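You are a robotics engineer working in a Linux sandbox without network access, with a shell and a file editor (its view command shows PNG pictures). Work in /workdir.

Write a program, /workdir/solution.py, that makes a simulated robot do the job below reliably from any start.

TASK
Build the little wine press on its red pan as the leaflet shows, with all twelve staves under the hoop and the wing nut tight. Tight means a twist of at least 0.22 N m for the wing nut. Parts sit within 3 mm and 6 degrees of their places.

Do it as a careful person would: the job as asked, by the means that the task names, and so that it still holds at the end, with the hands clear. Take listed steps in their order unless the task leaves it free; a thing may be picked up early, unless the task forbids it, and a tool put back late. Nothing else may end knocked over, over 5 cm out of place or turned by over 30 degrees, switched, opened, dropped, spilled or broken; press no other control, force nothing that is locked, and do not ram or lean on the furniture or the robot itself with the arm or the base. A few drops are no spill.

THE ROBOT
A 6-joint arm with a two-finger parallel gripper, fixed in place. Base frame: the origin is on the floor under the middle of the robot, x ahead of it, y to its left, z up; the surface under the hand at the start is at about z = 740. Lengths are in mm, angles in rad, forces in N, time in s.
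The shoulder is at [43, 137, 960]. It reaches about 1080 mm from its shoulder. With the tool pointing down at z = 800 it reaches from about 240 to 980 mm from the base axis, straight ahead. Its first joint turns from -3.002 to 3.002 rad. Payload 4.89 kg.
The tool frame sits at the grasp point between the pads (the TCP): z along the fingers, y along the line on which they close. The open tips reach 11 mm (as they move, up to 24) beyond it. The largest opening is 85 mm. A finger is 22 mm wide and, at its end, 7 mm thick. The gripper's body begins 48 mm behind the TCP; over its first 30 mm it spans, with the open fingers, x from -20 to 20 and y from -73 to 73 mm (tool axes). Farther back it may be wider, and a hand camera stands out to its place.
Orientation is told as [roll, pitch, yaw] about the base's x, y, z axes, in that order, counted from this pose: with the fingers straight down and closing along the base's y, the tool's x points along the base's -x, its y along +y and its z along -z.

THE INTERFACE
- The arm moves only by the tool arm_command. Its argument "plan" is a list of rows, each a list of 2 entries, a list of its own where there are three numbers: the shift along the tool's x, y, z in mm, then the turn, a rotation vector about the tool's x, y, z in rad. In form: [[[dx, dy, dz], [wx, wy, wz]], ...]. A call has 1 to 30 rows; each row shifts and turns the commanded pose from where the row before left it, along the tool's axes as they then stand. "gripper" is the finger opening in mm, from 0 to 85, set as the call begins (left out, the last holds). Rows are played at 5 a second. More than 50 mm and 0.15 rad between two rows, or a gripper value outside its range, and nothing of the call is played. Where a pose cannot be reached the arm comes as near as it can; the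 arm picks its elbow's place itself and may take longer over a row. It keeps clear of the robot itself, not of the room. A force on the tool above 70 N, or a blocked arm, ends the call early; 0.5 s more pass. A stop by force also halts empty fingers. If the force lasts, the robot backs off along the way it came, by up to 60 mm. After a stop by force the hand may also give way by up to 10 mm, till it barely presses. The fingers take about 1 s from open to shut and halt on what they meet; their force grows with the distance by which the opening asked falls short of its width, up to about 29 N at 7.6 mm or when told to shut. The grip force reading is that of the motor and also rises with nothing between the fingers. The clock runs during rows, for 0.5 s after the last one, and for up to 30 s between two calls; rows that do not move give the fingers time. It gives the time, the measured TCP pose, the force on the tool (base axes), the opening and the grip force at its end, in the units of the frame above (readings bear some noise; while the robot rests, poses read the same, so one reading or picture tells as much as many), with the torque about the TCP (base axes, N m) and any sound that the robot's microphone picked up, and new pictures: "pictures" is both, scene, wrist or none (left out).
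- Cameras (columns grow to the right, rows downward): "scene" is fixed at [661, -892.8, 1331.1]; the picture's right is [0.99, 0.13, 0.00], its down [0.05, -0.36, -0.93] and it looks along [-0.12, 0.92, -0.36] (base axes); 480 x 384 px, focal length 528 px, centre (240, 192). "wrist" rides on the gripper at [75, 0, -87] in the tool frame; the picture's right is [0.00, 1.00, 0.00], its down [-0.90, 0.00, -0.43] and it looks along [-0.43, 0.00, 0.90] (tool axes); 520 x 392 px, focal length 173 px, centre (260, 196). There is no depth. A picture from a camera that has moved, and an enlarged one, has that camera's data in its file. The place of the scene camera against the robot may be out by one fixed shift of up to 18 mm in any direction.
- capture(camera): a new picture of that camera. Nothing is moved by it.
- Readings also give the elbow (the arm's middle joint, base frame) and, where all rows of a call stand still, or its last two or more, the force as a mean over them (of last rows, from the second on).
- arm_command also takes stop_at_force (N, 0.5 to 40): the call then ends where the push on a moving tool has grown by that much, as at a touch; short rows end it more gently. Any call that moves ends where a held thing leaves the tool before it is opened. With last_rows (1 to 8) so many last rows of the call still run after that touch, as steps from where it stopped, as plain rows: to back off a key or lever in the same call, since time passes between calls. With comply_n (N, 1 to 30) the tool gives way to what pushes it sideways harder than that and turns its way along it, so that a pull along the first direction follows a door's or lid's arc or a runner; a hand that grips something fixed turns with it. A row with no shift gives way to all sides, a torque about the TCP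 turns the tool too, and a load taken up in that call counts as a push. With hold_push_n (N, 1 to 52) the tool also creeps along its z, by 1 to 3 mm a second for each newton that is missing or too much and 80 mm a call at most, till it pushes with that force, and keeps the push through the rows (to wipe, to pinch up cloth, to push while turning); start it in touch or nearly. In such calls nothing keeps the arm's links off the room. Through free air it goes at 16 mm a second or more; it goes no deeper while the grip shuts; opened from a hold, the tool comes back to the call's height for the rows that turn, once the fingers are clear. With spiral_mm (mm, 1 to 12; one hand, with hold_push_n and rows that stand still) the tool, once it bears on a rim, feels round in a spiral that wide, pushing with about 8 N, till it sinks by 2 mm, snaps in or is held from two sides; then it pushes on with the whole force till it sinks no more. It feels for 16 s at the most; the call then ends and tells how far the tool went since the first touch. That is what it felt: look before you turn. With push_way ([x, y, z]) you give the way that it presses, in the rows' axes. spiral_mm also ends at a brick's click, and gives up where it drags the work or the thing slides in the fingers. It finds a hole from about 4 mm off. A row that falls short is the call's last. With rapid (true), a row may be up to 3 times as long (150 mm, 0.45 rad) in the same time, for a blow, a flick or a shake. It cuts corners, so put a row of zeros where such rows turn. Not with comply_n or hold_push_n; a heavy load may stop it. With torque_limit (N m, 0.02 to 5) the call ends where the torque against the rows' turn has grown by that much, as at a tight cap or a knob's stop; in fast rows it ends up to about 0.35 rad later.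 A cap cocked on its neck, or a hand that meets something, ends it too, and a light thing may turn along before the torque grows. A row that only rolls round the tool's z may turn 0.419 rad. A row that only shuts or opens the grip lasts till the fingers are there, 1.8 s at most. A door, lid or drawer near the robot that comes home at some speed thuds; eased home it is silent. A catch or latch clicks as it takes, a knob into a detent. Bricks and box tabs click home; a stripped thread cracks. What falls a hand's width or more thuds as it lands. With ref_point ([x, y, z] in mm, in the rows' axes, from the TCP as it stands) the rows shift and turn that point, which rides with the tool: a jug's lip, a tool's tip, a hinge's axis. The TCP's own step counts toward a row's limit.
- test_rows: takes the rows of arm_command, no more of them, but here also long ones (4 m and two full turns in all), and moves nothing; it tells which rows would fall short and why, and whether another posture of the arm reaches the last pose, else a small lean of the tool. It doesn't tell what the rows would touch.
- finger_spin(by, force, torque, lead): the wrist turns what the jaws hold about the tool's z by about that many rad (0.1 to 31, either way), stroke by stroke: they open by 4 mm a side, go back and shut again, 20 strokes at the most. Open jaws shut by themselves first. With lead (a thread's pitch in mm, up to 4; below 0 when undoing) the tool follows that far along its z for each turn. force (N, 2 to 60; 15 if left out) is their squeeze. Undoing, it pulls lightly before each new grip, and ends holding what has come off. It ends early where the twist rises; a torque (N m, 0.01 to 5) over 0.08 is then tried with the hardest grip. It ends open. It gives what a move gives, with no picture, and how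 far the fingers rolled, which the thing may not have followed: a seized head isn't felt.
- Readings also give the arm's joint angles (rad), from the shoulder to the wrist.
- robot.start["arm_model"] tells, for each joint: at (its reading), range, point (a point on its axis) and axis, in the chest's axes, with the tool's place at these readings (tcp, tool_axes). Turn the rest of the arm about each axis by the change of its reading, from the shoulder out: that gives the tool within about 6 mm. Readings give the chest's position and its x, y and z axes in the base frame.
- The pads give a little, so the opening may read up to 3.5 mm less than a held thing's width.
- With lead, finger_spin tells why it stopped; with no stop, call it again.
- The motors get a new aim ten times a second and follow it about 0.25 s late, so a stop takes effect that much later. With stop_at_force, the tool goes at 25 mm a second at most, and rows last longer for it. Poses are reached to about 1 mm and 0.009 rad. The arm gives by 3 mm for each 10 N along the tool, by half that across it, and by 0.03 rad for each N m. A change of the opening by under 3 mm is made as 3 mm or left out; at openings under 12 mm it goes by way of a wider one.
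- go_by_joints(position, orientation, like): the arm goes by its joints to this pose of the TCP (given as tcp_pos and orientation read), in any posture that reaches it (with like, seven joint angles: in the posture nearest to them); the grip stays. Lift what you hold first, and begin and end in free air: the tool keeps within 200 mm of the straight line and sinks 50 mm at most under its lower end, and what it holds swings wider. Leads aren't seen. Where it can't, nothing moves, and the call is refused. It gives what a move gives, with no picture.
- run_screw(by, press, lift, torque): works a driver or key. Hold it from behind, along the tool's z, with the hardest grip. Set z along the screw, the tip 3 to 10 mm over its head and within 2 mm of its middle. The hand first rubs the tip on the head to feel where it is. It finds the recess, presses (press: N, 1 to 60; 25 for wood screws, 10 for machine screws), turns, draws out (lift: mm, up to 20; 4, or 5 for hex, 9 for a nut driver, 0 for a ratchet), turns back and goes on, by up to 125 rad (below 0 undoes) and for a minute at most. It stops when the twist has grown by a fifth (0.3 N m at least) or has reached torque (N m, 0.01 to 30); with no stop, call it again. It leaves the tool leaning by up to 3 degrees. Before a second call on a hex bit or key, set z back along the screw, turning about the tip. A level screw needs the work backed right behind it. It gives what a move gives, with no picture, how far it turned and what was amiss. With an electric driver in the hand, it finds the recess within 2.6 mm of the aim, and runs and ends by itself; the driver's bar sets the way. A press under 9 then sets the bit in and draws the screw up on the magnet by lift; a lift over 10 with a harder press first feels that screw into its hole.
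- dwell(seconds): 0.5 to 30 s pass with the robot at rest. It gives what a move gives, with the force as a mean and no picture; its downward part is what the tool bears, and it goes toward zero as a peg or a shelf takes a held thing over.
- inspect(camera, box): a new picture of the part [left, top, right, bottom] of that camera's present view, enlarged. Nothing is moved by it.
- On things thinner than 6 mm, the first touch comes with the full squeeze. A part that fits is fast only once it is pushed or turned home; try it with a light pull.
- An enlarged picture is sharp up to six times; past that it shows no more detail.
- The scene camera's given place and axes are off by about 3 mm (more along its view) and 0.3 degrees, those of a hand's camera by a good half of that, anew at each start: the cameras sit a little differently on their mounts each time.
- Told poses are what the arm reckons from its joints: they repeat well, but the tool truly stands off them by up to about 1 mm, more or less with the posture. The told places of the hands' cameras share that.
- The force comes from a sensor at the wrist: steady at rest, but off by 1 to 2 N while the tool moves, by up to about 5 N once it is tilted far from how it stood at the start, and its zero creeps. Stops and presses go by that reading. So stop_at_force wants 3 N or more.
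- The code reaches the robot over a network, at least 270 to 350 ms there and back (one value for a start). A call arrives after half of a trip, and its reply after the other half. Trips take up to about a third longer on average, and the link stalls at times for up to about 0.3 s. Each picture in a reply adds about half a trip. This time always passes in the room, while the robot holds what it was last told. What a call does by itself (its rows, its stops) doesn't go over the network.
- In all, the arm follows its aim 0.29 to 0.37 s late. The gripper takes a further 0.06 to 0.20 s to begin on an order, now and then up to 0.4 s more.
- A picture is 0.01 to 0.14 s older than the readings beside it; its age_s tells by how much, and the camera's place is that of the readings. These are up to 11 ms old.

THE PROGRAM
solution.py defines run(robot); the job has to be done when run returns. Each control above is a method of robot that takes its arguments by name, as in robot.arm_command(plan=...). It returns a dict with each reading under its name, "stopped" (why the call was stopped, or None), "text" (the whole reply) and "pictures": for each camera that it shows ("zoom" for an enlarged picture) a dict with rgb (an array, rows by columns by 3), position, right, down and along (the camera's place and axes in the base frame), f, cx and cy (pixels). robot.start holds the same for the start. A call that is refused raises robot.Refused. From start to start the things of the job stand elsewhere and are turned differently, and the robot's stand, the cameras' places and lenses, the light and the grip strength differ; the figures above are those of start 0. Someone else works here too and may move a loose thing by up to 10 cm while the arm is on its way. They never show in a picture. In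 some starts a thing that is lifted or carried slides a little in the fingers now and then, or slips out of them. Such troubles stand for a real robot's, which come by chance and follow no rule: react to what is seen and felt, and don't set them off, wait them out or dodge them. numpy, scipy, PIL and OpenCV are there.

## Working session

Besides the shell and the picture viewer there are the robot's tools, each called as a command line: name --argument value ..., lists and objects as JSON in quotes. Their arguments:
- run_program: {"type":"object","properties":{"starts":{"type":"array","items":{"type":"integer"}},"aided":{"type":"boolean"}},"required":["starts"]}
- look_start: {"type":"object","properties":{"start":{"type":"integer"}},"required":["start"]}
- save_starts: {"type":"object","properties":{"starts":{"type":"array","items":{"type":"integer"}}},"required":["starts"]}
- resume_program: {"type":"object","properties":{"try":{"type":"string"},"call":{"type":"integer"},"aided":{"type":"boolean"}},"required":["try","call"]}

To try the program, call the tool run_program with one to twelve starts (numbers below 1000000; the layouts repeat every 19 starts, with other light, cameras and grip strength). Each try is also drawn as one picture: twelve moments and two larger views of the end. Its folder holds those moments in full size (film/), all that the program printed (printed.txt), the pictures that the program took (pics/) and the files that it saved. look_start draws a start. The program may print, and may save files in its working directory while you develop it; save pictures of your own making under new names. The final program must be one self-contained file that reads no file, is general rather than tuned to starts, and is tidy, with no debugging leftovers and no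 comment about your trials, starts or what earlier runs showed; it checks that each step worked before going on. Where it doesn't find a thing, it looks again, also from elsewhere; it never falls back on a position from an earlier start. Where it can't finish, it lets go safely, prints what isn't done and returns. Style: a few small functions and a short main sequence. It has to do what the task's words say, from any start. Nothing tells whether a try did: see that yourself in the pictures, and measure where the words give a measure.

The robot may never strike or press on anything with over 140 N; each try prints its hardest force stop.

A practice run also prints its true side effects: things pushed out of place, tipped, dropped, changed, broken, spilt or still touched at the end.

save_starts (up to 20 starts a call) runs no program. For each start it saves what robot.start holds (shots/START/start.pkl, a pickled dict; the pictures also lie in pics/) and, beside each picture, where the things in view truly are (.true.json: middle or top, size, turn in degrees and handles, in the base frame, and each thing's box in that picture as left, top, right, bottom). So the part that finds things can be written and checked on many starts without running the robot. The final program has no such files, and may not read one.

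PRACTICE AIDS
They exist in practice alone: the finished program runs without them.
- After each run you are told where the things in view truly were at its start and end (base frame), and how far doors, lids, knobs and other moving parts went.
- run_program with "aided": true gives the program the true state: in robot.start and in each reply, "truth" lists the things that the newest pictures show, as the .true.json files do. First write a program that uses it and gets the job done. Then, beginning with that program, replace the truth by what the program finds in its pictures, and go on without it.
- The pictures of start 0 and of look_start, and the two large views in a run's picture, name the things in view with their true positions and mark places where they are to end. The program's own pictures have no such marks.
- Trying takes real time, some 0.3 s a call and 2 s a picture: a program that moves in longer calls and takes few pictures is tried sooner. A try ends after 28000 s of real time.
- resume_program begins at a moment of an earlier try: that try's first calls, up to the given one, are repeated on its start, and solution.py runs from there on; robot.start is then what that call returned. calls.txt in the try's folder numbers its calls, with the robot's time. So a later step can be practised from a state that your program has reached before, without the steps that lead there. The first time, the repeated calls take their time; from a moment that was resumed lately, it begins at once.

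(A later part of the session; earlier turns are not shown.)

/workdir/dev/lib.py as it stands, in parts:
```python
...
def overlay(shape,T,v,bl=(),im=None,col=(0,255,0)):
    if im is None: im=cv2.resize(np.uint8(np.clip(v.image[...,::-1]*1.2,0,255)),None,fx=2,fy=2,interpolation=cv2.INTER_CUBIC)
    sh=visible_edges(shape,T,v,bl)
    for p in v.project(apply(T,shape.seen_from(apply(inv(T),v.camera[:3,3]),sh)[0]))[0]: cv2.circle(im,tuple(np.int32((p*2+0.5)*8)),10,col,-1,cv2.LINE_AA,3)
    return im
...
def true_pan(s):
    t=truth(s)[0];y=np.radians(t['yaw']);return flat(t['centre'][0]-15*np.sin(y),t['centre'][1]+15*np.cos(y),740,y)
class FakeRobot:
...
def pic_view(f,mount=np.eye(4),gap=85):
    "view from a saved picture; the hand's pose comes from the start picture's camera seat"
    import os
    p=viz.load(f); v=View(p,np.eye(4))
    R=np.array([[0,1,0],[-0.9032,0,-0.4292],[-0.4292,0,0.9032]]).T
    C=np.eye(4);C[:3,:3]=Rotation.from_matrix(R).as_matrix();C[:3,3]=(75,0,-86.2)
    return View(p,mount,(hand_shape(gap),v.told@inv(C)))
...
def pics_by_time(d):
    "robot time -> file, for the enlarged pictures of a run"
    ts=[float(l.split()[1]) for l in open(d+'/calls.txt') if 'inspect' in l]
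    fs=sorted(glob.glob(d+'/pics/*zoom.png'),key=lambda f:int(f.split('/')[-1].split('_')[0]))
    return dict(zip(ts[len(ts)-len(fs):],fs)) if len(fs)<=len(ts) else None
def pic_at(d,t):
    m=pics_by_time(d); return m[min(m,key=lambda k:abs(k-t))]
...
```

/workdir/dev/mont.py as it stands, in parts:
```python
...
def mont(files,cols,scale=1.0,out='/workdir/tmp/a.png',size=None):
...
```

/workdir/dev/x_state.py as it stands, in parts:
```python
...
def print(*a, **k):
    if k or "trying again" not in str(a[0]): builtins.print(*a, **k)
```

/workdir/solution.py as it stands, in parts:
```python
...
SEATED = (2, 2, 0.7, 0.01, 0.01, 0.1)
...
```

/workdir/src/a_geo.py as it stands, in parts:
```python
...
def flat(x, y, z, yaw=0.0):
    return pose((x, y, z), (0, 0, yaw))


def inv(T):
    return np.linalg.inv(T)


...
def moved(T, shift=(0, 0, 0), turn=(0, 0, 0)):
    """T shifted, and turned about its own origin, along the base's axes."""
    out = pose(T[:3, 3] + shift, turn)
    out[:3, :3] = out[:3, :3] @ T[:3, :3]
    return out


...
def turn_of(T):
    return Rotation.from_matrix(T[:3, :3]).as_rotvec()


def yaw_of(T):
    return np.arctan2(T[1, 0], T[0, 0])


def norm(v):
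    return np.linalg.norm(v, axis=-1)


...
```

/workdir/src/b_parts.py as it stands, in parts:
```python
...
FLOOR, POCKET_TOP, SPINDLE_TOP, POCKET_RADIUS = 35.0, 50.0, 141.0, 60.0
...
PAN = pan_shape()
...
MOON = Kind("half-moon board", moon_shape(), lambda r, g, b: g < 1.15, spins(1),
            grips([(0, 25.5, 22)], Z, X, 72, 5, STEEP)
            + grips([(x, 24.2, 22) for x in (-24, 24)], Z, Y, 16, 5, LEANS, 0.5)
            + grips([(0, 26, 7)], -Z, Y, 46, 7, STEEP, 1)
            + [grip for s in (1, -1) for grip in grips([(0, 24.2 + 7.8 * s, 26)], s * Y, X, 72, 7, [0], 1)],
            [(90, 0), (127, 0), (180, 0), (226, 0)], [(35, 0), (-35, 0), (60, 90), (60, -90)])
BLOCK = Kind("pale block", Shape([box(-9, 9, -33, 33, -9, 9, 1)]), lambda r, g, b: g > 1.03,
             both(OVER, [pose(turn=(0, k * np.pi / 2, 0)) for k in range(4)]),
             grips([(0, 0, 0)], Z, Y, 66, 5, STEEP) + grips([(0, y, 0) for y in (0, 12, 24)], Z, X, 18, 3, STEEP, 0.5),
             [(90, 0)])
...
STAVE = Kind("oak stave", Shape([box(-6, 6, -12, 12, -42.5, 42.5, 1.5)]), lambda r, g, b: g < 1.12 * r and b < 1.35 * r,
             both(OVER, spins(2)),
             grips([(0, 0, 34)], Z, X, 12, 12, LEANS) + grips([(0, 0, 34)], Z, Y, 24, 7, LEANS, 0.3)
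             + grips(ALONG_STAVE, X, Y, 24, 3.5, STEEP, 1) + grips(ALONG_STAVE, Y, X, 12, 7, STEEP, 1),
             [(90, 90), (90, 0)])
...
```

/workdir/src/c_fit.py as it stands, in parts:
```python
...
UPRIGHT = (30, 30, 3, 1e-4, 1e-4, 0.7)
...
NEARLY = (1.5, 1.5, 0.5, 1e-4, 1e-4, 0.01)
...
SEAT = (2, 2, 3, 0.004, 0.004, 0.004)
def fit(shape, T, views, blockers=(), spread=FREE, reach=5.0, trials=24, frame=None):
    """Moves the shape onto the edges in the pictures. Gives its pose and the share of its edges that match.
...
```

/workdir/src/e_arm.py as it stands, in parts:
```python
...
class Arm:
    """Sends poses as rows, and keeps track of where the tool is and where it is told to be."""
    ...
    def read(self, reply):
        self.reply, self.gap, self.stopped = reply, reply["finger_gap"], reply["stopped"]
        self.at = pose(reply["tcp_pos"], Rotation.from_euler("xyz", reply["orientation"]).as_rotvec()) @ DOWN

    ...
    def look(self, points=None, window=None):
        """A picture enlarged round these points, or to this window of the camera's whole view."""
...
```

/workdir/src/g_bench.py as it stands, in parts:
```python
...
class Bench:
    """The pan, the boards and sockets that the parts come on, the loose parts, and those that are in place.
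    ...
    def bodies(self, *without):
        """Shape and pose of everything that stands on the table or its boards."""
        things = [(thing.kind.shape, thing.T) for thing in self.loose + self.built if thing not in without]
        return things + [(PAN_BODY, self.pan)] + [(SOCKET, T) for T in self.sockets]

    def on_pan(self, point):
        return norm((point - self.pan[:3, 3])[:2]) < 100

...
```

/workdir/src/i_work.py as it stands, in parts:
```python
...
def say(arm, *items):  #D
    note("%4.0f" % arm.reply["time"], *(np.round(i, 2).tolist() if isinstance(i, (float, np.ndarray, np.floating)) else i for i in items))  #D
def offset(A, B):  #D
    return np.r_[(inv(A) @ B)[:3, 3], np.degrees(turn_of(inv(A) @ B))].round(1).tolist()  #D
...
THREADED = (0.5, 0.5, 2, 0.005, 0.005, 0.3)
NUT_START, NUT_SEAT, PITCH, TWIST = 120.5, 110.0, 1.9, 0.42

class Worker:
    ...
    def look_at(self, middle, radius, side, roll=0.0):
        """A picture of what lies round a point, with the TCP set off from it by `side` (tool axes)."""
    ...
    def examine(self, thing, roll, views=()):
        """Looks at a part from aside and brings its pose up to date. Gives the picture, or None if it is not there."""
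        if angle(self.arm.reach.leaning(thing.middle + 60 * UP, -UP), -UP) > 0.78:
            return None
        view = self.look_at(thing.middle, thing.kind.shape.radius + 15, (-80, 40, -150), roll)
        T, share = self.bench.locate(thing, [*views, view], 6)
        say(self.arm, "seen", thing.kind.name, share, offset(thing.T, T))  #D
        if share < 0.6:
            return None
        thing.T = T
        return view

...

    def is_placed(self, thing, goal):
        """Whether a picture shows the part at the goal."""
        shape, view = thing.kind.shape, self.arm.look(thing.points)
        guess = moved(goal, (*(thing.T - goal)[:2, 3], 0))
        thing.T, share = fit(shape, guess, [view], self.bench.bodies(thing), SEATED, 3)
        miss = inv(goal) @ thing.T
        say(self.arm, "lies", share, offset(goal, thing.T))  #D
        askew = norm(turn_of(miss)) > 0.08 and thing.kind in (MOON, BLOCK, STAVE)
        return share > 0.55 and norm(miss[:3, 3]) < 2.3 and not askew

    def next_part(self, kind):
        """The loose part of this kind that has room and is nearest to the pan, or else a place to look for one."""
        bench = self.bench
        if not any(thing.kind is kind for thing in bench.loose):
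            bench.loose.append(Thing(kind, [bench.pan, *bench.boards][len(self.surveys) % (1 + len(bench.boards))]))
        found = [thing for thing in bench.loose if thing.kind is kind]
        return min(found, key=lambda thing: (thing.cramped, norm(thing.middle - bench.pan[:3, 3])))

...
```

```bash
cd /workdir && cat src/g_bench.py; sed -n 1,145p src/b_parts.py
```

```text
# ---------------------------------------------------------------- what stands on the table

class Thing:
    """A part, where it is, and the share of its edges that were seen there.

    `cramped` tells that the fingers lacked room round it; `failed` are poses of the tool that did not get hold of it.
    """

    def __init__(self, kind, T, share=1.0):
        self.kind, self.T, self.share, self.cramped, self.failed = kind, T, share, False, []

    @property
    def middle(self):
        return apply(self.T, self.kind.shape.middle)

    @property
    def points(self):
        return apply(self.T, self.kind.shape.points)


class Bench:
    """The pan, the boards and sockets that the parts come on, the loose parts, and those that are in place.

    `mirages` are places where a part seemed to be, but a closer look showed none.
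    """

    def __init__(self, pan):
        self.pan, self.table, self.wood = pan, pan[2, 3], None
        self.boards, self.sockets, self.loose, self.built, self.mirages = [], [], [], [], []

    def bodies(self, *without):
        """Shape and pose of everything that stands on the table or its boards."""
        things = [(thing.kind.shape, thing.T) for thing in self.loose + self.built if thing not in without]
        return things + [(PAN_BODY, self.pan)] + [(SOCKET, T) for T in self.sockets]

    def on_pan(self, point):
        return norm((point - self.pan[:3, 3])[:2]) < 100

    def inset(self, point):
        """How far a point lies inside the stretch of table that the pan and the boards span."""
        corners = np.vstack([apply(self.pan, PAN.points), *(apply(T, BOARD.points) for T in self.boards)])
        return cv2.pointPolygonTest(cv2.convexHull(np.float32(corners[:, :2])), tuple(map(float, point[:2])), True)

    def move_pan(self, pan):
        for thing in self.built:
            thing.T = pan @ inv(self.pan) @ thing.T
        self.pan = pan

    def leeway(self, thing):
        """How far a part may be from where it is thought to be: a stave in its socket has little play."""
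        return RACKED if any(norm(T[:3, 3] - thing.middle) < 6 for T in self.sockets) else SETTLED

    def lying_flat(self, thing):
        """The poses near to that of the part in which it would lie flat on the table or a board."""
        for rest in thing.kind.rests:
            up = max((thing.T[:3, :3] @ (rest @ twin)[2, :3] for twin in thing.kind.twins), key=lambda way: way[2])
            T = turned(thing.T, thing.middle, turn_onto(up, UP))
            for ground in (self.table, self.table + BOARD_THICKNESS):
                rise = ground - apply(T, thing.kind.shape.points)[:, 2].min()
                if up[2] > 0.8 and abs(rise) < 5:
                    yield moved(T, rise * UP)

    def locate(self, thing, views, reach):
        """The part's pose by these pictures, and the share of it that the last one shows.

        On even ground it is taken to lie flat unless they clearly tell otherwise. It never reaches into the ground.
        """
        shape, blockers = thing.kind.shape, self.bodies(thing)
        spread = np.minimum(self.leeway(thing), SETTLED if len(views) > 1 else ONE_VIEW)
        level = [fit(shape, T, views, blockers, np.minimum(spread, ON_GROUND), reach, 40)
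                 for T in self.lying_flat(thing)]
        free = [fit(shape, T, views, blockers, spread, reach, 60) for T, _ in [(thing.T, 0), *level]]
        favour = 0.18 if np.ptp(Relief(self, thing).heights(thing.points, 2)) < 1 else 0.04
        T = surest(free + [(T, share + favour) for T, share in level])[0]
        depths = self.table + np.array([0, BOARD_THICKNESS]) - apply(T, shape.points)[:, 2].min()
        return moved(T, max(0, depths[int(depths[1] < 4)]) * UP), fit(shape, T, views[-1:], blockers, NEARLY, 2)[1]

    def is_plausible(self, thing, views, without=None):
        """Whether the part has its colour there, and takes up no room that another thing has."""
        shape = thing.kind.shape
        core = apply(thing.T, shape.points - 2 * unit(shape.first + shape.second))
        for other, T in self.bodies(without):
            apart = norm(thing.middle - apply(T, other.middle))
            if other is shape and apart < 15 or apart < 200 and other.holds(apply(inv(T), core)).mean() > 0.3:
                return False
        return thing.kind.tint(*(colour_of(shape, thing.T, views, self.bodies(without)) + 1) / self.wood)

    def merit(self, thing):
        """How much a sighting counts: less far from the boards, and less where one proved false before."""
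        aside = min(norm(np.maximum(np.abs(apply(inv(T), thing.middle)) - BOARD.high, 0)[:2]) for T in self.boards)
        refuted = sum(norm(thing.middle - point) < 20 for point in self.mirages)
        return thing.share - min(0.2, aside / 1000) - 0.15 * refuted

    def search(self, edges, kind, rests, count):
        """The likeliest places of a part on the table or a board, `count` for each way that it may lie."""
        relief, found = Relief(self), []

        def is_possible(thing):
            stands = relief.room(thing.points, 3) < 8 and thing.points[:, 2].min() > self.table - 8
            return stands and self.is_plausible(thing, edges.views)

        for rest in rests:
            peaks = edges.search(kind.shape, kind.lying((self.table, self.table + BOARD_THICKNESS), rest), 12 * count)
            for thing in itertools.islice(filter(is_possible, (Thing(kind, T) for _, T in peaks)), count):
                found.append(Thing(kind, *fit(kind.shape, thing.T, edges.views, self.bodies(), SETTLED, 9)))
        return list(filter(is_possible, found))

    def likely_poses(self, thing, views, middle):
        """How the part may lie near a point, the likeliest first, by pictures from all round."""
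        kind, shape, blockers = thing.kind, thing.kind.shape, self.bodies(thing)

        def refined(T, tips, trials):
            starts = [turned(T, apply(T, shape.middle), tip) for tip in tips]
            return surest(fit(shape, start, views, blockers, SETTLED, 8, trials) for start in starts)

        tips = at_height(np.vstack([(0, 0), circle(min(0.35, 9 / shape.radius), 5)]), 0)
        found = EdgeCloud(views, middle, Relief(self, thing)).search(shape, kind.tumbled(), 25)
        for count, effort in ((25, (tips[:1], 24)), (6, (tips, 80))):
            found = [(score, *refined(T, *effort)) for score, T, *_ in found[:count]]
            found = [item for item in found if self.is_plausible(Thing(kind, item[1]), views, thing)]
            found.sort(key=lambda item: -item[0] - item[2])
        note("candidates", [(round(float(a), 2), round(float(b), 2), apply(T, kind.shape.middle).round().tolist(), round(np.degrees(angle(T[:3, 2], UP)))) for a, T, b in found[:3]])  #D
        return [T for _, T, share in found if share > 0.42]

    def find_boards(self, views):
        """Notes the board with the staves' sockets, and the other one."""
        edges = EdgeMap(views, self.pan[:2, 3] - 650, self.pan[:2, 3] + 650, 4)
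        peaks = edges.search(BOARD, [flat(0, 0, self.table, yaw) for yaw in np.arange(0, np.pi, 0.03)], 12)
        fits = [(score, *fit(BOARD, T, views, (), LEVEL, 8)) for score, T in peaks]
        fits.sort(key=lambda item: -item[0] - item[2])
        boards = [T for _, T, _ in fits if norm((T - self.pan)[:2, 3]) > 180]
        racks = [fit(RACK, T, views, (), LEVEL, 8) for T in both(boards, spins(2)) + self.boards[:1]]
        rack = surest(racks)[0]
        self.boards = [rack] + [T for T in boards if norm(T[:3, 3] - rack[:3, 3]) > 260][:1]
        self.sockets = [rack @ pose((x, y, 52.5)) for x, y in RACK_PLACES]
        note("boards", [T[:2, 3].round().tolist() for T in self.boards], np.sort([r[1] for r in racks])[-3:].round(2))  #D

    def find_kind(self, edges, kind, count):
        """Notes the likeliest sightings of this many parts of a kind. Where one is poor, it searches more widely."""
        known = self.loose
        for rests, effort in ((kind.rests if kind is NUT else kind.rests[:1], 3 + 3 * count), (kind.rests, 40)):
            self.loose = list(known)
            found = sorted(self.search(edges, kind, rests, effort), key=self.merit, reverse=True)
            self.loose += itertools.islice((thing for thing in found if self.is_plausible(thing, edges.views)), count)
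            note(kind.name, [round(float(self.merit(t)), 2) for t in found if t in self.loose or self.is_plausible(t, edges.views)][:count + 1])  #D
            if sum(self.merit(thing) > 0.58 for thing in self.loose[len(known):]) == count:
                return

    def find_parts(self, views):
        """Notes all the parts that are not yet built in."""
        racked = [Thing(STAVE, T) for T in self.sockets]
        self.loose = [thing for thing in self.loose if self.on_pan(thing.middle)] + racked
        shares = [fit(STAVE.shape, thing.T, views, self.bodies(thing), RACKED, 3)[1] for thing in racked]
        note("racked", np.round(np.sort(shares), 2).tolist())  #D
        for thing, share in zip(racked, shares):
            if share < 0.38:
                self.loose.remove(thing)
        edges = EdgeMap(views, self.pan[:2, 3] - 650, self.pan[:2, 3] + 650, 2)
        for kind, count in KIT.items():
            count -= sum(thing.kind is kind for thing in self.loose + self.built)
            if count > 0:
                self.find_kind(edges, kind, count)


class Relief:
    """How high things stand over the table, in cells of 1 mm, as they are and grown sideways by some margins."""

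    def __init__(self, bench, *without):
        self.low, self.maps = bench.pan[:2, 3] - 800, {0: np.full((1600, 1600), bench.table, np.float32)}
        bodies = bench.bodies(*without) + [(BOARD, T) for T in bench.boards]
        solids = [(apply(T, np.vstack([s.low, s.high])), s, T) for shape, T in bodies for s in shape.solids]
        for corners, solid, T in sorted(solids, key=lambda item: item[0][:, 2].max()):
            outlines = [cv2.convexHull(self.cells(corners))]
            if solid.bore > 20:
                outlines.append(self.cells(apply(T, at_height(circle(solid.bore), 0))))
            cv2.fillPoly(self.maps[0], outlines, float(corners[:, 2].max()))

    def cells(self, points):
        return np.int32(np.clip(np.round(points[:, :2] - self.low), 0, 1599))

    def heights(self, points, margin):
        if margin not in self.maps:
            self.maps[margin] = cv2.dilate(self.maps[0], np.ones((2 * margin + 1,) * 2, np.uint8))
        x, y = self.cells(points).T
        return self.maps[margin][y, x]

    def room(self, points, margin):
        """How far the points could sink before one comes within the margin of something."""
        return np.min(points[:, 2] - self.heights(points, margin))

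    def free_spots(self):
        """Two places on the boards, far apart, that are well clear of everything and rather near to the pan."""
        free = np.abs(self.maps[0] - self.maps[0].min() - BOARD_THICKNESS) < 1
        rows, columns = np.indices(free.shape)
        clearance = cv2.distanceTransform(np.uint8(free), cv2.DIST_L2, 5)
        score = np.minimum(clearance, 85) - 0.02 * np.hypot(rows - 800, columns - 800)
        for _ in range(2):
            cell = np.unravel_index(np.argmax(score), score.shape)
            score[np.hypot(rows - cell[0], columns - cell[1]) < 300] = -np.inf
            yield np.r_[self.low + cell[::-1], self.maps[0][cell]]


# ---------------------------------------------------------------- the kit

FLOOR, POCKET_TOP, SPINDLE_TOP, POCKET_RADIUS = 35.0, 50.0, 141.0, 60.0
BOARD_THICKNESS = 10.0


def pan_shape():
    walls = [at_height(circle(r / np.cos(np.pi / 12), 12, np.pi / 12), POCKET_TOP) for r in (50.7, 69.75)]
    pocket = at_height(rect(POCKET_RADIUS - 6.6, POCKET_RADIUS + 6.6, -12.6, 12.6), POCKET_TOP)
    pockets = [apply(flat(0, 0, 0, k * np.pi / 6), pocket) for k in range(12)]
    spindle = [Solid(circle(6, 24), FLOOR, SPINDLE_TOP - 1), Solid(circle(6, 24), SPINDLE_TOP - 1, SPINDLE_TOP, 5 / 6)]
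    return Shape(spindle, walls + pockets + [at_height(circle(95.5, 72), POCKET_TOP - 0.5)])


def moon_shape():
    start = np.arcsin(8 / 49)
    a = np.linspace(start, np.pi - start, 21)
    ear = np.array([[8.1, 3], [48.9, 3], [49 * np.cos(start), 8], [8.1, 8]])
    board = [Solid(outline, 0, 14) for outline in (49 * np.c_[np.cos(a), np.sin(a)], ear, (ear * [-1, 1])[::-1])]
    batten, pad = box(-35.8, 35.8, 16.3, 32, 14, 27.8), box(-16.7, 16.7, 16.3, 32, 27.8, 31.8)
    return Shape([*board, batten, pad])


PAN = pan_shape()
PAN_BODY = Shape([Solid(circle(97), 24, FLOOR), Solid(circle(97), FLOOR, POCKET_TOP, bore=90),
                  box(-6, 6, -128, -95, 24, 40), Solid(circle(71), FLOOR, POCKET_TOP, bore=51),
                  Solid(circle(6), FLOOR, SPINDLE_TOP)], step=9)
RIB_AND_SPOUT = Shape([box(-4.5, 4.5, -125, -98, 30, 36)],
                      [at_height(rect(s, s + 38, -1.5, 1.5), FLOOR + 7) for s in (-47, 9)])
BOARD = Shape([box(-158, 158, -134, 134, 0, BOARD_THICKNESS)], step=4)
SOCKET = Shape([box(-11, 11, -17, 17, -42.5, -26.5)], [at_height(rect(-7, 7, -13, 13), -26.5)])
RACK_PLACES = [(x, y) for x in (-4, 61, 126) for y in (-97.5, -32.5, 32.5, 97.5)]
RACK = Shape([solid for x, y in RACK_PLACES for solid in (box(x - 6, x + 6, y - 12, y + 12, 26, 95, 1.5),
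                                                          box(x - 11, x + 11, y - 17, y + 17, 10, 26))], step=6)


def fingertip(gap):
    """How far the tips reach beyond the TCP at this opening."""
    return np.sqrt(57.5 ** 2 - (gap / 2 - 5.5) ** 2) - 33.3


class Grip:
    """The tool's pose in a part's frame, the width that it closes on, and how little it is liked."""

    def __init__(self, tool, width, cost):
        self.tool, self.width, self.cost = tool, width, cost


def grips(points, up, across, width, bite, leans, cost=0.0):
    """Grips from the side `up` that close along `across`, lean about that line, and reach `bite` mm below a point."""
    found, up = [], unit(np.array(up, float))
    for (rank, point), side, lean in itertools.product(enumerate(points), (1, -1), np.radians(leans)):
        y = side * unit(np.array(across, float))
        T = pose(point - up * (bite - 11 * abs(np.sin(lean))))
        T[:3, :3] = np.c_[np.cross(y, -up), y, -up]
        tool = T @ pose(turn=(0, lean, 0)) @ pose((0, 0, -fingertip(width)))
        found.append(Grip(tool, width, cost + 0.1 * rank + abs(lean)))
    return found


def tipped(tip, turn):
    return pose(turn=(np.radians(tip), 0, 0)) @ flat(0, 0, 0, np.radians(turn))


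class Kind:
    """A sort of part.

    `tint` tests its colour, given as red, green and blue over the table's; `twins` are the turns that leave it
    alike; `rests` are the ways it can lie other than upright, as a tip about x after a turn about z, in degrees.
    `tips` are poses, given in the same way, from which it falls upright when it is let go.
    """

    def __init__(self, name, shape, tint, twins, grips, rests, tips=()):
        self.name, self.shape, self.tint, self.twins = name, shape, tint, twins
        self.grips = sorted(grips, key=lambda grip: grip.cost)
        self.rests, self.tips = [tipped(*angles) for angles in [(0, 0), *rests]], [tipped(*angles) for angles in tips]

    def lying(self, grounds, rest):
        """All the poses in which the part can lie in this way on these grounds, with its middle over the origin."""
        alike = sum((rest @ twin @ inv(rest))[2, 2] > 0.99 for twin in self.twins)
        size = norm(apply(rest, self.shape.points - self.shape.middle)[:, :2]).max()
        yaws = np.arange(0, 2 * np.pi / alike, 6 / size) if alike < 12 else [0]
        return [T for ground in grounds for T in resting(self.shape, rest, ground, yaws)]

    def tumbled(self):
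        """Turns of the part about its middle, spread evenly all round; of like ones only one."""
        step, ups = min(0.4, 13 / norm(self.shape.points - self.shape.middle).max()), []
        twins = np.array(self.twins)[:, :3, :3]
        for up in [rest[2, :3] for rest in self.rests] + list(sphere(1500)):
            if not ups or np.max(twins @ up @ np.transpose(ups)) < np.cos(0.9 * step):
                ups.append(up)
        tilts = [pose(turn=turn_onto(up, UP)) @ pose(-self.shape.middle) for up in ups]
        return both(spins(int(2 * np.pi / step)), tilts)


def spins(count):
    return [flat(0, 0, 0, 2 * np.pi * k / count) for k in range(count)]


def both(first, second):
    return [a @ b for a in first for b in second]


X, Y, Z = np.eye(3)
OVER = [np.eye(4), pose(turn=(np.pi, 0, 0))]
LEANS = (0, 5, -5, 10, -10, 16, -16, 23, -23, 30, -30)
STEEP = (*LEANS, 37, -37, 45, -45, 54, -54)
ALONG_STAVE = [(0, 0, z) for z in (25, 31, 19, 12, 6, 0, 28, 22, 16, 9, 3, 34, 37, 41, 45)]

MOON = Kind("half-moon board", moon_shape(), lambda r, g, b: g < 1.15, spins(1),
            grips([(0, 25.5, 22)], Z, X, 72, 5, STEEP)
            + grips([(x, 24.2, 22) for x in (-24, 24)], Z, Y, 16, 5, LEANS, 0.5)
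            + grips([(0, 26, 7)], -Z, Y, 46, 7, STEEP, 1)
            + [grip for s in (1, -1) for grip in grips([(0, 24.2 + 7.8 * s, 26)], s * Y, X, 72, 7, [0], 1)],
            [(90, 0), (127, 0), (180, 0), (226, 0)], [(35, 0), (-35, 0), (60, 90), (60, -90)])
BLOCK = Kind("pale block", Shape([box(-9, 9, -33, 33, -9, 9, 1)]), lambda r, g, b: g > 1.03,
             both(OVER, [pose(turn=(0, k * np.pi / 2, 0)) for k in range(4)]),
             grips([(0, 0, 0)], Z, Y, 66, 5, STEEP) + grips([(0, y, 0) for y in (0, 12, 24)], Z, X, 18, 3, STEEP, 0.5),
             [(90, 0)])
PLATE = Kind("red plate", Shape([Solid(circle(37.8, 48), 0, 7, bore=6.7), Solid(circle(15), 7, 21, bore=6.7)]),
             lambda r, g, b: r > 1.1 * g, spins(24), grips([(0, 0, 14)], Z, Y, 30, 5, LEANS)
             + [grip for grip in grips([(4, 0, 14)], Z, Y, 30, 5, STEEP) if grip.tool[0, 2] > 0.55]
             + grips([(0, 0, 3.5)], -Z, Y, 75.6, 7, STEEP, 1), [(180, 0)], [(68, 0), (75, 0)])
STAVE = Kind("oak stave", Shape([box(-6, 6, -12, 12, -42.5, 42.5, 1.5)]), lambda r, g, b: g < 1.12 * r and b < 1.35 * r,
             both(OVER, spins(2)),
             grips([(0, 0, 34)], Z, X, 12, 12, LEANS) + grips([(0, 0, 34)], Z, Y, 24, 7, LEANS, 0.3)
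             + grips(ALONG_STAVE, X, Y, 24, 3.5, STEEP, 1) + grips(ALONG_STAVE, Y, X, 12, 7, STEEP, 1),
             [(90, 90), (90, 0)])
HOOP = Kind("hoop", Shape([Solid(circle(74.9, 72), 0, 14, 72 / 74.9, bore=69),
                           Solid(circle(72, 72), 14, 17, 71.4 / 72, bore=53)]),
            lambda r, g, b: r < 0.95 * min(b, 1), spins(24), grips([(0, 62.2, 10)], Z, Y, 23, 7, LEANS), [(180, 0)])
WASHER = Kind("brass washer", Shape([Solid(circle(16), -4.5, 4.5, bore=6.7)], step=1.5), lambda r, g, b: True,
              both(OVER, spins(24)), grips([(0, 0, 0)], Z, Y, 32, 2.5, LEANS), [(90, 0)])
NUT = Kind("wing nut", Shape([Solid(circle(13), 0, 26, bore=6.5), box(11.2, 28.8, -4.9, 4.9, 11.2, 32.8, 1.8),
                              box(-28.8, -11.2, -4.9, 4.9, 11.2, 32.8, 1.8)], step=1.5),
           lambda r, g, b: r < 0.95 * min(b, 1), spins(2), grips([(0, 0, 22)], Z, X, 58, 8, LEANS)
           + [grip for s in (0.29, -0.29, 0.15, -0.15, 0) for bite in (11, 9)
              for grip in grips([(0, 0, 20)], Y + s * X, X - s * Y, 58, bite, STEEP, 3.2 - 0.2 * bite)]
           + grips([(x, 0, 22) for x in (28, -28)], Y, Z, 22, 7, LEANS[:7], 0.5)
           + grips([(0, 0, -1)], Y, X, 26, 6, [0], 1),
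           [(90, 16), (90, -16), (90, 0), (180, 0)])
HUB_GRIP = grips([(0, 0, 17)], Z, Y, 26, 8, [0])[0]
KIT = {HOOP: 1, MOON: 2, PLATE: 1, NUT: 1, WASHER: 1, BLOCK: 2, STAVE: 12}
```

```bash
cd /workdir && cat > tmp/t160.py <<'EOF'
exec(open('/workdir/dev/lib.py').read())
d='/workdir/runs/040_start160'
m=pics_by_time(d); ts=sorted(m); print([(t,m[t].split('/')[-1][:3]) for t in ts[:30]])
arm=Arm(FakeRobot(160%19))
cal=[pic_view(m[t]) for t in ts[2:9]]
pan=true_pan(160)
pan,sh=fit(PAN,pan,cal,spread=UPRIGHT+SEAT,reach=8,trials=60); mount=inv(cal[0].told)@cal[0].camera
print(pan[:3,3],np.degrees(yaw_of(pan)),sh)
def off(A,B): return np.r_[(inv(A) @ B)[:3, 3], np.degrees(turn_of(inv(A) @ B))].round(1).tolist()
b=Bench(pan)
goal=pan@flat(0,0,FLOOR,0)
ims=[]
for t in (155.5,158.6):
    v=pic_view(pic_at(d,t),mount,78 if t<156 else 85)
    T,s=fit(MOON.shape,goal,[v],b.bodies(),SEATED,3); print(t,'moon',s,off(goal,T))
    P,s=fit(PAN,pan,[v],[(MOON.shape,T)],NEARLY,3); print(t,'pan',s,off(pan,P))
    im=overlay(MOON.shape,T,v,b.bodies()); im=overlay(PAN,pan,v,[(MOON.shape,T)],im,(255,255,0)); ims.append(im)
v=pic_view(pic_at(d,132.0),mount,72); P,s=fit(PAN,pan,[v],[],NEARLY,3); print('pan before',s,off(pan,P))
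cv2.imwrite('tmp/a.png',np.hstack([cv2.resize(i,None,fx=.7,fy=.7) for i in ims]))
EOF
python3 tmp/t160.py
```

```text
[(0.2, '001'), (1.2, '002'), (9.3, '006'), (14.0, '008'), (18.1, '011'), (23.2, '014'), (27.1, '016'), (36.5, '020'), (41.0, '023'), (49.4, '027'), (52.4, '029'), (55.5, '032'), (58.8, '034'), (61.9, '037'), (65.0, '039'), (68.1, '042'), (71.2, '044'), (74.2, '047'), (116.3, '051'), (119.5, '054'), (132.0, '062'), (155.5, '071'), (158.6, '073'), (167.7, '076'), (171.6, '078'), (184.8, '085'), (196.2, '092'), (199.8, '095'), (212.8, '102'), (224.3, '109')]
[472.70120383 458.5630126  738.8919001 ] 87.71215864734707 0.8579319008086773
155.5 moon 0.8306612601213809 [-0.8, 2.0, -1.1, 0.6, 0.1, 2.4]
155.5 pan 0.948516512031458 [-0.5, 0.8, 0.3, 0.0, 0.0, 0.6]
158.6 moon 0.6671151937940853 [-0.9, 1.7, -0.6, -0.2, -0.1, 1.9]
158.6 pan 0.8814447692936327 [-0.4, 0.7, 0.5, 0.0, 0.0, 0.7]
pan before 0.6566595073714588 [0.1, -0.0, 0.2, 0.0, 0.0, -0.0]
```

View /workdir/tmp/a.png

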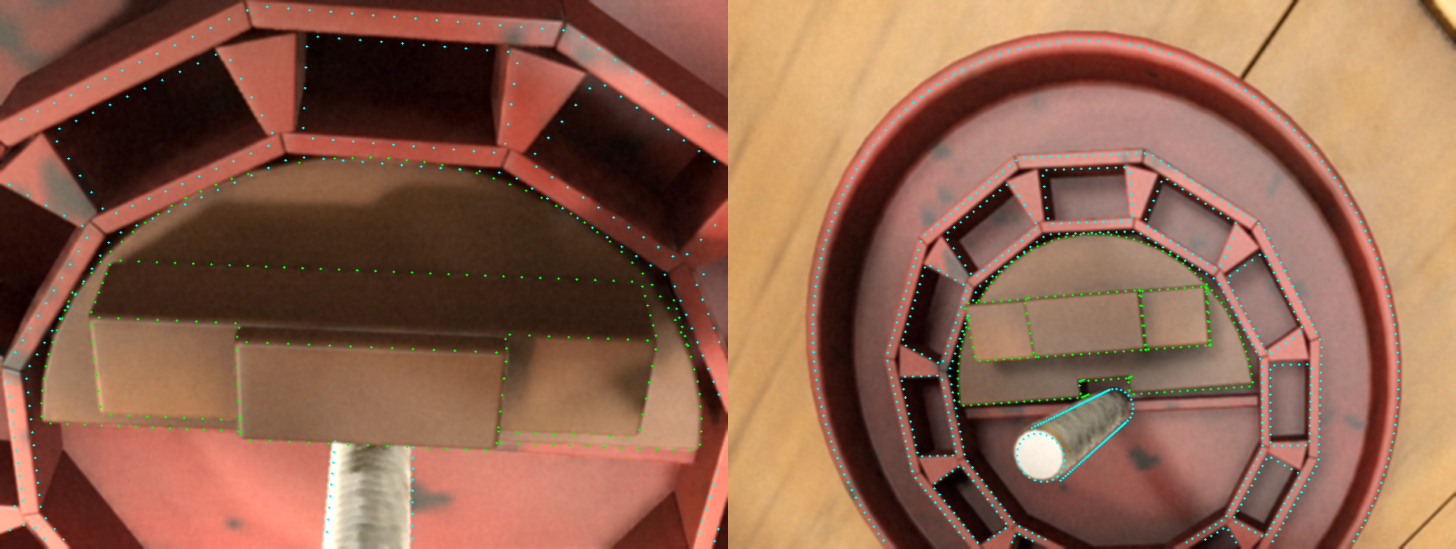

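```bash
cd /workdir && cat > tmp/t_lies.py <<'EOF'
import glob,re,numpy as np,collections
D=collections.defaultdict(list);G=collections.defaultdict(list)
for f in sorted(glob.glob('/workdir/runs/03[3-9]*/log.txt')):
    step=0
    for l in open(f):
        if '== step' in l: step=int(l.split()[-1])
        k='moon' if step<2 else 'block' if step<4 else 'plate' if step<5 else 'stave' if step<17 else ['hoop','washer','nut'][step-17]
        w=l.split()
        if len(w)>2 and w[1] in('lies','guide'):
            v=[float(w[2])]+eval(l[l.index('['):])
            (D if w[1]=='lies' else G)[k].append(v+[f.split('/')[-2]+' '+w[0]])
for name,X in (('lies',D),('guide',G)):
  for k,v in X.items():
    a=np.array([x[:7] for x in v]); n=np.linalg.norm(a[:,1:4],axis=1); r=np.linalg.norm(a[:,4:7],axis=1)
    print(name,k,len(a),'share',np.percentile(a[:,0],[0,5,50]).round(2),'miss',np.percentile(n,[50,90,99,100]).round(1),'turn',np.percentile(r,[50,99,100]).round(1),'mean',a[:,1:4].mean(0).round(1))
    if name=='lies':
        for x,nn in zip(v,n):
            if nn>2.0 or x[0]<0.6: print('     ',x)
EOF
python3 tmp/t_lies.py; grep -c -E "spiral" runs/03[3-9]*/log.txt | awk -F: '{s+=$2; n++} END {print s" spirals in "n" runs"}'
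```

```text
lies moon 73 share [0.47 0.77 0.81] miss [1.1 1.5 2.1 2.7] turn [0.2 0.6 0.7] mean [-0.1  0.5 -0.7]
      [0.47, 0.7, 2.4, 1.0, -0.1, 0.0, 0.0, '038_start152 292']
lies block 65 share [0.41 0.59 0.89] miss [0.7 1.1 1.6 1.7] turn [0.2 2.2 3.2] mean [0. 0. 0.]
      [0.59, 1.5, 0.5, 0.3, 0.0, 0.1, 0.1, '035_start126 327']
      [0.42, 0.8, -0.5, 0.4, -0.0, 0.1, 3.2, '035_start127 399']
      [0.41, 0.2, -0.6, 0.1, -0.0, -0.0, -0.1, '036_start141 246']
      [0.56, 0.6, 0.3, 0.1, -0.0, -0.1, 1.5, '038_start145 312']
lies plate 33 share [0.54 0.59 0.87] miss [0.7 0.9 1.1 1.1] turn [0.2 0.8 0.9] mean [0.  0.  0.3]
      [0.54, -0.5, -0.6, 0.1, -0.4, -0.3, -0.3, '035_start131 482']
      [0.57, -0.5, -0.5, 0.1, -0.5, -0.4, 0.7, '035_start131 513']
lies stave 362 share [0.6  0.79 0.87] miss [0.7 1.3 4.8 5. ] turn [0.2 1.5 1.9] mean [-0.1  0.5 -0.1]
      [0.65, -4.4, 0.5, -0.1, 0.0, -0.3, 1.9, '035_start131 734']
      [0.77, -3.9, 0.6, -0.1, -0.0, -0.2, 1.1, '035_start131 776']
      [0.7, -4.9, 1.0, -0.1, -0.0, -0.3, -1.4, '035_start131 816']
      [0.66, -4.3, 0.9, -0.1, -0.1, -0.3, 0.8, '035_start131 880']
      [0.72, -4.9, 0.1, -0.2, -0.1, -0.4, -1.5, '035_start131 925']
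      [0.66, 4.4, -1.1, -0.0, -0.0, 0.2, 1.6, '035_start131 968']
      [0.69, -4.7, -0.1, -0.2, -0.0, -0.5, -0.4, '035_start131 1012']
      [0.72, -4.7, 0.9, -0.2, -0.1, -0.3, -1.5, '035_start131 1054']
      [0.79, -4.7, 0.1, -0.2, -0.1, -0.5, 0.5, '035_start131 1097']
      [0.62, -4.2, 0.5, -0.0, -0.0, -0.1, 1.2, '035_start131 1145']
      [0.78, -4.8, 0.8, -0.2, -0.1, -0.6, 0.6, '035_start131 1286']
      [0.74, -4.7, 0.8, -0.2, -0.0, -0.6, 1.3, '035_start131 1333']
      [0.7, -4.5, 0.1, -0.2, -0.1, -0.3, -1.2, '035_start131 1376']
      [0.6, -0.7, -4.9, 0.0, -0.0, 0.1, -1.5, '038_start145 533']
      [0.86, -0.6, 2.0, -0.1, -0.0, -0.1, -0.6, '038_start151 584']
      [0.87, -0.0, 2.1, -0.2, -0.1, 0.0, -0.3, '038_start151 1013']
lies washer 23 share [0.92 0.92 0.94] miss [0.4 0.9 1.2 1.3] turn [0.1 0.2 0.2] mean [0.1 0.1 0. ]
lies hoop 25 share [0.89 0.89 0.91] miss [0.6 1.  1.9 2.2] turn [0.2 0.5 0.5] mean [-0.2  0.2 -0.1]
      [0.89, -1.2, 1.8, 0.0, -0.1, 0.0, -0.4, '035_start127 1800']
lies nut 26 share [0.65 0.68 0.89] miss [0.3 1.4 2.5 2.5] turn [0.2 2.4 2.5] mean [ 0.1 -0.2  0.1]
      [0.65, 1.3, -2.1, 0.2, 0.4, 0.3, 2.4, '035_start131 5636']
      [0.68, 1.2, -2.1, 0.2, 0.4, 0.3, 2.1, '035_start131 5663']
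      [0.69, 1.2, -1.7, 0.3, 0.5, 0.4, 1.3, '035_start131 5687']
guide moon 73 share [0.74 0.84 0.88] miss [0.3 0.6 0.7 0.7] turn [0.  0.1 0.1] mean [-0.  0.  0.]
guide block 65 share [0.68 0.77 0.86] miss [0.4 0.6 0.8 0.8] turn [0.  0.1 0.1] mean [-0.  -0.   0.1]
guide plate 33 share [0.71 0.81 0.87] miss [0.3 0.6 0.8 0.8] turn [0.  0.1 0.1] mean [ 0.  -0.   0.1]
guide stave 469 share [0.08 0.66 0.81] miss [0.4 0.7 1.5 1.8] turn [0.  0.1 0.1] mean [-0.  -0.  -0.2]
guide washer 23 share [0.62 0.62 0.69] miss [0.4 0.6 0.7 0.7] turn [0.  0.2 0.2] mean [-0.  -0.   0.2]
guide nut 30 share [0.3  0.47 0.68] miss [0.4 0.6 1.  1.1] turn [0.  0.1 0.1] mean [-0.   0.1  0.2]
guide hoop 25 share [0.58 0.62 0.68] miss [0.3 0.6 0.7 0.8] turn [0.1 0.1 0.1] mean [ 0.   0.  -0.1]
91 spirals in 46 runs
```

```bash
cd /workdir && cat > dev/ends2.py <<'EOF'
# last enlarged pictures (nut view) and the film's end views of a batch
exec(open('/workdir/dev/lib.py').read())
ds=sorted(glob.glob('/workdir/runs/'+sys.argv[1]+'_*'))
fs=[]
for d in ds:
    m=pics_by_time(d); ts=sorted(m); fs.append(m[ts[int(sys.argv[2])]])
mont(fs,4,0.6)
EOF
ls runs/040_start156/film; python3 dev/ends2.py 040 -1
```

```text
00_0s.png
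01_43s.png
02_67s.png
03_140s.png
04_201s.png
05_251s.png
06_352s.png
07_443s.png
08_622s.png
09_857s.png
10_951s.png
11_1122s.png
```

View /workdir/tmp/a.png

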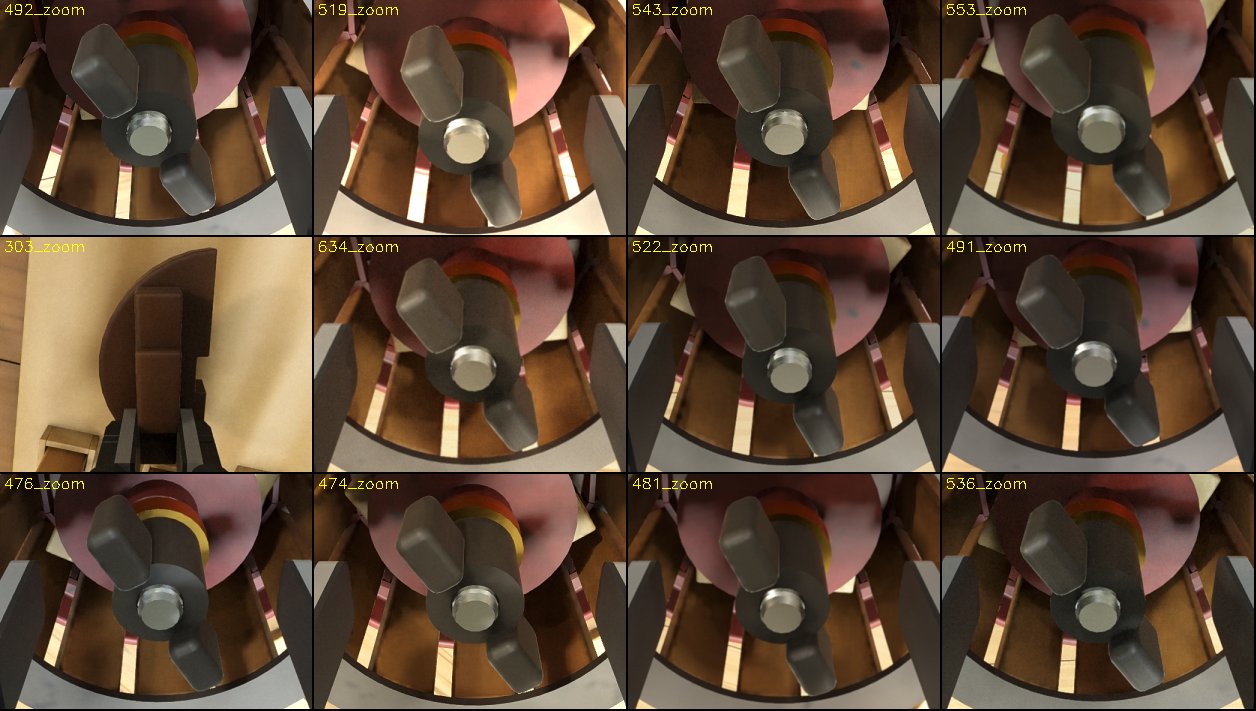

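```bash
cd /workdir && cp -r src tmp/src_040 && cat dev/ed.py && cat > tmp/e1.py <<'EOF'
import re
p='/workdir/src/i_work.py'; s=open(p).read()
a=s.index('    def is_placed(self'); b=s.index('    def next_part(self')
s=s[:a]+'''    def lies_at(self, thing, goal, views):
        """Whether the pictures show the part at the goal, measured against the pan where they show that too."""
        bench, guess = self.bench, moved(goal, (*(thing.T - goal)[:2, 3], 0))
        thing.T, share = fit(thing.kind.shape, guess, views, bench.bodies(thing), SEATED, 3)
        pan, shown = fit(PAN, bench.pan, views, [(t.kind.shape, t.T) for t in [*bench.built, thing]], NEARLY, 3)
        miss = inv(pan @ inv(bench.pan) @ goal if shown > 0.6 else goal) @ thing.T
        say(self.arm, "lies", share, offset(np.eye(4), miss), "pan", shown, offset(bench.pan, pan))  #D
        askew = norm(turn_of(miss)) > 0.08 and thing.kind in (MOON, BLOCK, STAVE)
        return share > 0.55 and norm(miss[:3, 3]) < 2.5 and not askew

    def is_placed(self, thing, goal):
        """Looks whether the part lies at the goal and, if it does not seem to, once more from aside."""
        view, roll = self.arm.look(thing.points), self.arm.reach.roll(self.arm.aim)
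        return (self.lies_at(thing, goal, [view])
                or self.lies_at(thing, goal, [view, self.look_at(thing.middle, 70, ASIDE, roll)]))

'''+s[b:]
s=s.replace('thing.kind.shape.radius + 15, (-80, 40, -150), roll)','thing.kind.shape.radius + 15, ASIDE, roll)')
s=s.replace('NUT_START, NUT_SEAT, PITCH','ASIDE = (-80, 40, -150)\nNUT_START, NUT_SEAT, PITCH')
s=s.replace('''        """The loose part of this kind that has room and is nearest to the pan, or else a place to look for one."""''',
'''        """The loose part of this kind that is on the pan, or has room and is nearest to it; else a place to look."""''')
s=s.replace('''        return min(found, key=lambda thing: (thing.cramped, norm(thing.middle - bench.pan[:3, 3])))''',
'''        return min(found, key=lambda t: (t.cramped and not bench.on_pan(t.middle), norm(t.middle - bench.pan[:3, 3])))''')
open(p,'w').write(s)
EOF
python3 tmp/e1.py && diff tmp/src_040/i_work.py src/i_work.py; cat src/e_arm.py | sed -n 90,179p
```

```text
def sub(f,*pairs):
    f='/workdir/src/'+f; s=open(f).read()
    for a,b in pairs:
        assert s.count(a)==1,(f,a,s.count(a)); s=s.replace(a,b)
    open(f,'w').write(s)
def between(f,a,b):
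    s=open('/workdir/src/'+f).read(); i=s.index(a); return s[i:s.index(b,i)]
12a13
> ASIDE = (-80, 40, -150)
86c87
<         view = self.look_at(thing.middle, thing.kind.shape.radius + 15, (-80, 40, -150), roll)
---
>         view = self.look_at(thing.middle, thing.kind.shape.radius + 15, ASIDE, roll)
248,254c249,255
<     def is_placed(self, thing, goal):
<         """Whether a picture shows the part at the goal."""
<         shape, view = thing.kind.shape, self.arm.look(thing.points)
<         guess = moved(goal, (*(thing.T - goal)[:2, 3], 0))
<         thing.T, share = fit(shape, guess, [view], self.bench.bodies(thing), SEATED, 3)
<         miss = inv(goal) @ thing.T
<         say(self.arm, "lies", share, offset(goal, thing.T))  #D
---
>     def lies_at(self, thing, goal, views):
>         """Whether the pictures show the part at the goal, measured against the pan where they show that too."""
>         bench, guess = self.bench, moved(goal, (*(thing.T - goal)[:2, 3], 0))
>         thing.T, share = fit(thing.kind.shape, guess, views, bench.bodies(thing), SEATED, 3)
>         pan, shown = fit(PAN, bench.pan, views, [(t.kind.shape, t.T) for t in [*bench.built, thing]], NEARLY, 3)
>         miss = inv(pan @ inv(bench.pan) @ goal if shown > 0.6 else goal) @ thing.T
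>         say(self.arm, "lies", share, offset(np.eye(4), miss), "pan", shown, offset(bench.pan, pan))  #D
256c257,263
<         return share > 0.55 and norm(miss[:3, 3]) < 2.3 and not askew
---
>         return share > 0.55 and norm(miss[:3, 3]) < 2.5 and not askew
> 
>     def is_placed(self, thing, goal):
>         """Looks whether the part lies at the goal and, if it does not seem to, once more from aside."""
>         view, roll = self.arm.look(thing.points), self.arm.reach.roll(self.arm.aim)
>         return (self.lies_at(thing, goal, [view])
>                 or self.lies_at(thing, goal, [view, self.look_at(thing.middle, 70, ASIDE, roll)]))
259c266
<         """The loose part of this kind that has room and is nearest to the pan, or else a place to look for one."""
---
>         """The loose part of this kind that is on the pan, or has room and is nearest to it; else a place to look."""
264c271
<         return min(found, key=lambda thing: (thing.cramped, norm(thing.middle - bench.pan[:3, 3])))
---
>         return min(found, key=lambda t: (t.cramped and not bench.on_pan(t.middle), norm(t.middle - bench.pan[:3, 3])))
        bend = middle - self.wrist * axis
        return np.vstack([middle, (middle + bend) / 2, bend, (bend + end) / 2, np.linspace(end, elbow, 6)])

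    def between(self, A, B, step=35.0):
        """Poses on the straight way from A to B, the last one included, starting and ending softly."""
        rolls = self.roll(A), self.roll(B)
        size = max(norm(B[:3, 3] - A[:3, 3]) / step, (abs(rolls[1] - rolls[0]) + angle(A[:3, 2], B[:3, 2])) / 0.12)
        weights = np.ones(int(np.ceil(size)) + 1)
        weights[[0, -1]] = 0.5
        shares = np.cumsum(weights) / weights.sum()
        return [self.tool_pose(*((1 - s) * a + s * b for a, b in ((A[:3, 3], B[:3, 3]), (A[:3, 2], B[:3, 2]), rolls)))
                for s in shares]


class Arm:
    """Sends poses as rows, and keeps track of where the tool is and where it is told to be."""

    def __init__(self, robot):
        self.robot, self.reach, self.mount = robot, Reach(robot.start), np.eye(4)
        self.read(robot.start)
        self.aim, self.doubt = self.at, SCATTER
        picture = robot.start["pictures"]["wrist"]
        self.camera = inv(self.at) @ View(picture, self.mount).told
        self.f, self.size = picture["f"], np.array(picture["rgb"].shape[1::-1])

    def read(self, reply):
        self.reply, self.gap, self.stopped = reply, reply["finger_gap"], reply["stopped"]
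        self.at = pose(reply["tcp_pos"], Rotation.from_euler("xyz", reply["orientation"]).as_rotvec()) @ DOWN

    def send(self, poses, **options):
        steps = [inv(a) @ b for a, b in zip([self.aim] + poses, poses)]
        try:
            self.read(self.robot.arm_command(plan=[[s[:3, 3].tolist(), turn_of(s).tolist()] for s in steps], **options))
        except self.robot.Refused as refusal:
            raise Mishap(f"a move was refused ({refusal})") from refusal
        self.track(poses[-1])
        if self.stopped and "left the tool" in self.stopped:
            raise Mishap("the part slipped out of the fingers")

    def track(self, aim):
        """Rows are steps from a commanded pose that is never told, so a Kalman filter follows it by the readings."""
        back, miss = inv(aim) @ self.aim, inv(aim) @ self.at
        miss = np.r_[miss[:3, 3], turn_of(miss)]
        if self.stopped or norm(miss[:3]) > 4 or norm(miss[3:]) > 0.03:
            self.aim, self.doubt = self.at, SCATTER
            return
        carry = np.kron(np.eye(2), back[:3, :3])
        carry[:3, 3:] = np.cross(back[:3, 3], back[:3, :3].T).T
        doubt = carry @ self.doubt @ carry.T + 0.03 * SCATTER
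        gain = doubt @ inv(doubt + SCATTER)
        self.aim, self.doubt = aim @ pose(*np.split(gain @ miss, 2)), doubt - gain @ doubt

    def follow(self, poses, **options):
        """Goes through the poses; false where the move was stopped or fell short."""
        fine, last = [], self.aim
        for T in poses:
            shift, turn = T[:3, 3] - last[:3, 3], turn_of(T @ inv(last))
            count = int(max(norm(shift) / 44, norm(turn) / 0.135)) + 1
            fine += [moved(last, shift * k / count, turn * k / count) for k in range(1, count + 1)]
            last = T
        last = self.aim
        for rows in np.array_split(fine, (len(fine) + 28) // 29):
            self.send([last] * (last is not self.aim) + list(rows), **options)
            last = rows[-1]
            if self.stopped or norm((self.at - last)[:3, 3]) > 15:
                return False
        return True

    def line(self, T, step=20.0, **options):
        count = int(norm(T[:3, 3] - self.aim[:3, 3]) / step) + 1
        shift, turn = T[:3, 3] - self.aim[:3, 3], turn_of(T @ inv(self.aim))
        poses = [moved(self.aim, shift * k / count, turn * k / count) for k in range(1, count + 1)]
        return self.follow(poses, **options)

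    def jaws(self, gap):
        self.send([self.aim] * 3, gripper=float(np.clip(gap, 0, OPEN)))

    def view(self, picture):
        return View(picture, self.mount, (hand_shape(round(self.gap)), self.at))

    def look(self, points=None, window=None):
        """A picture enlarged round these points, or to this window of the camera's whole view."""
        if window is None:
            local = apply(inv(self.at @ self.camera), points)
            pixels = self.size / 2 + self.f * local[:, :2] / np.maximum(local[:, 2:], 20)
            middle = np.clip((pixels.min(0) + pixels.max(0)) / 2, 0, self.size)
            half = self.size / 2 * np.clip(np.max((np.ptp(pixels, axis=0) + 6) / self.size), 1 / 6, 1)
            middle = np.clip(middle, half, self.size - half)
            window = [*(middle - half), *(middle + half)]
        return self.view(self.robot.inspect(camera="wrist", box=[int(round(v)) for v in window])["pictures"]["zoom"])
```

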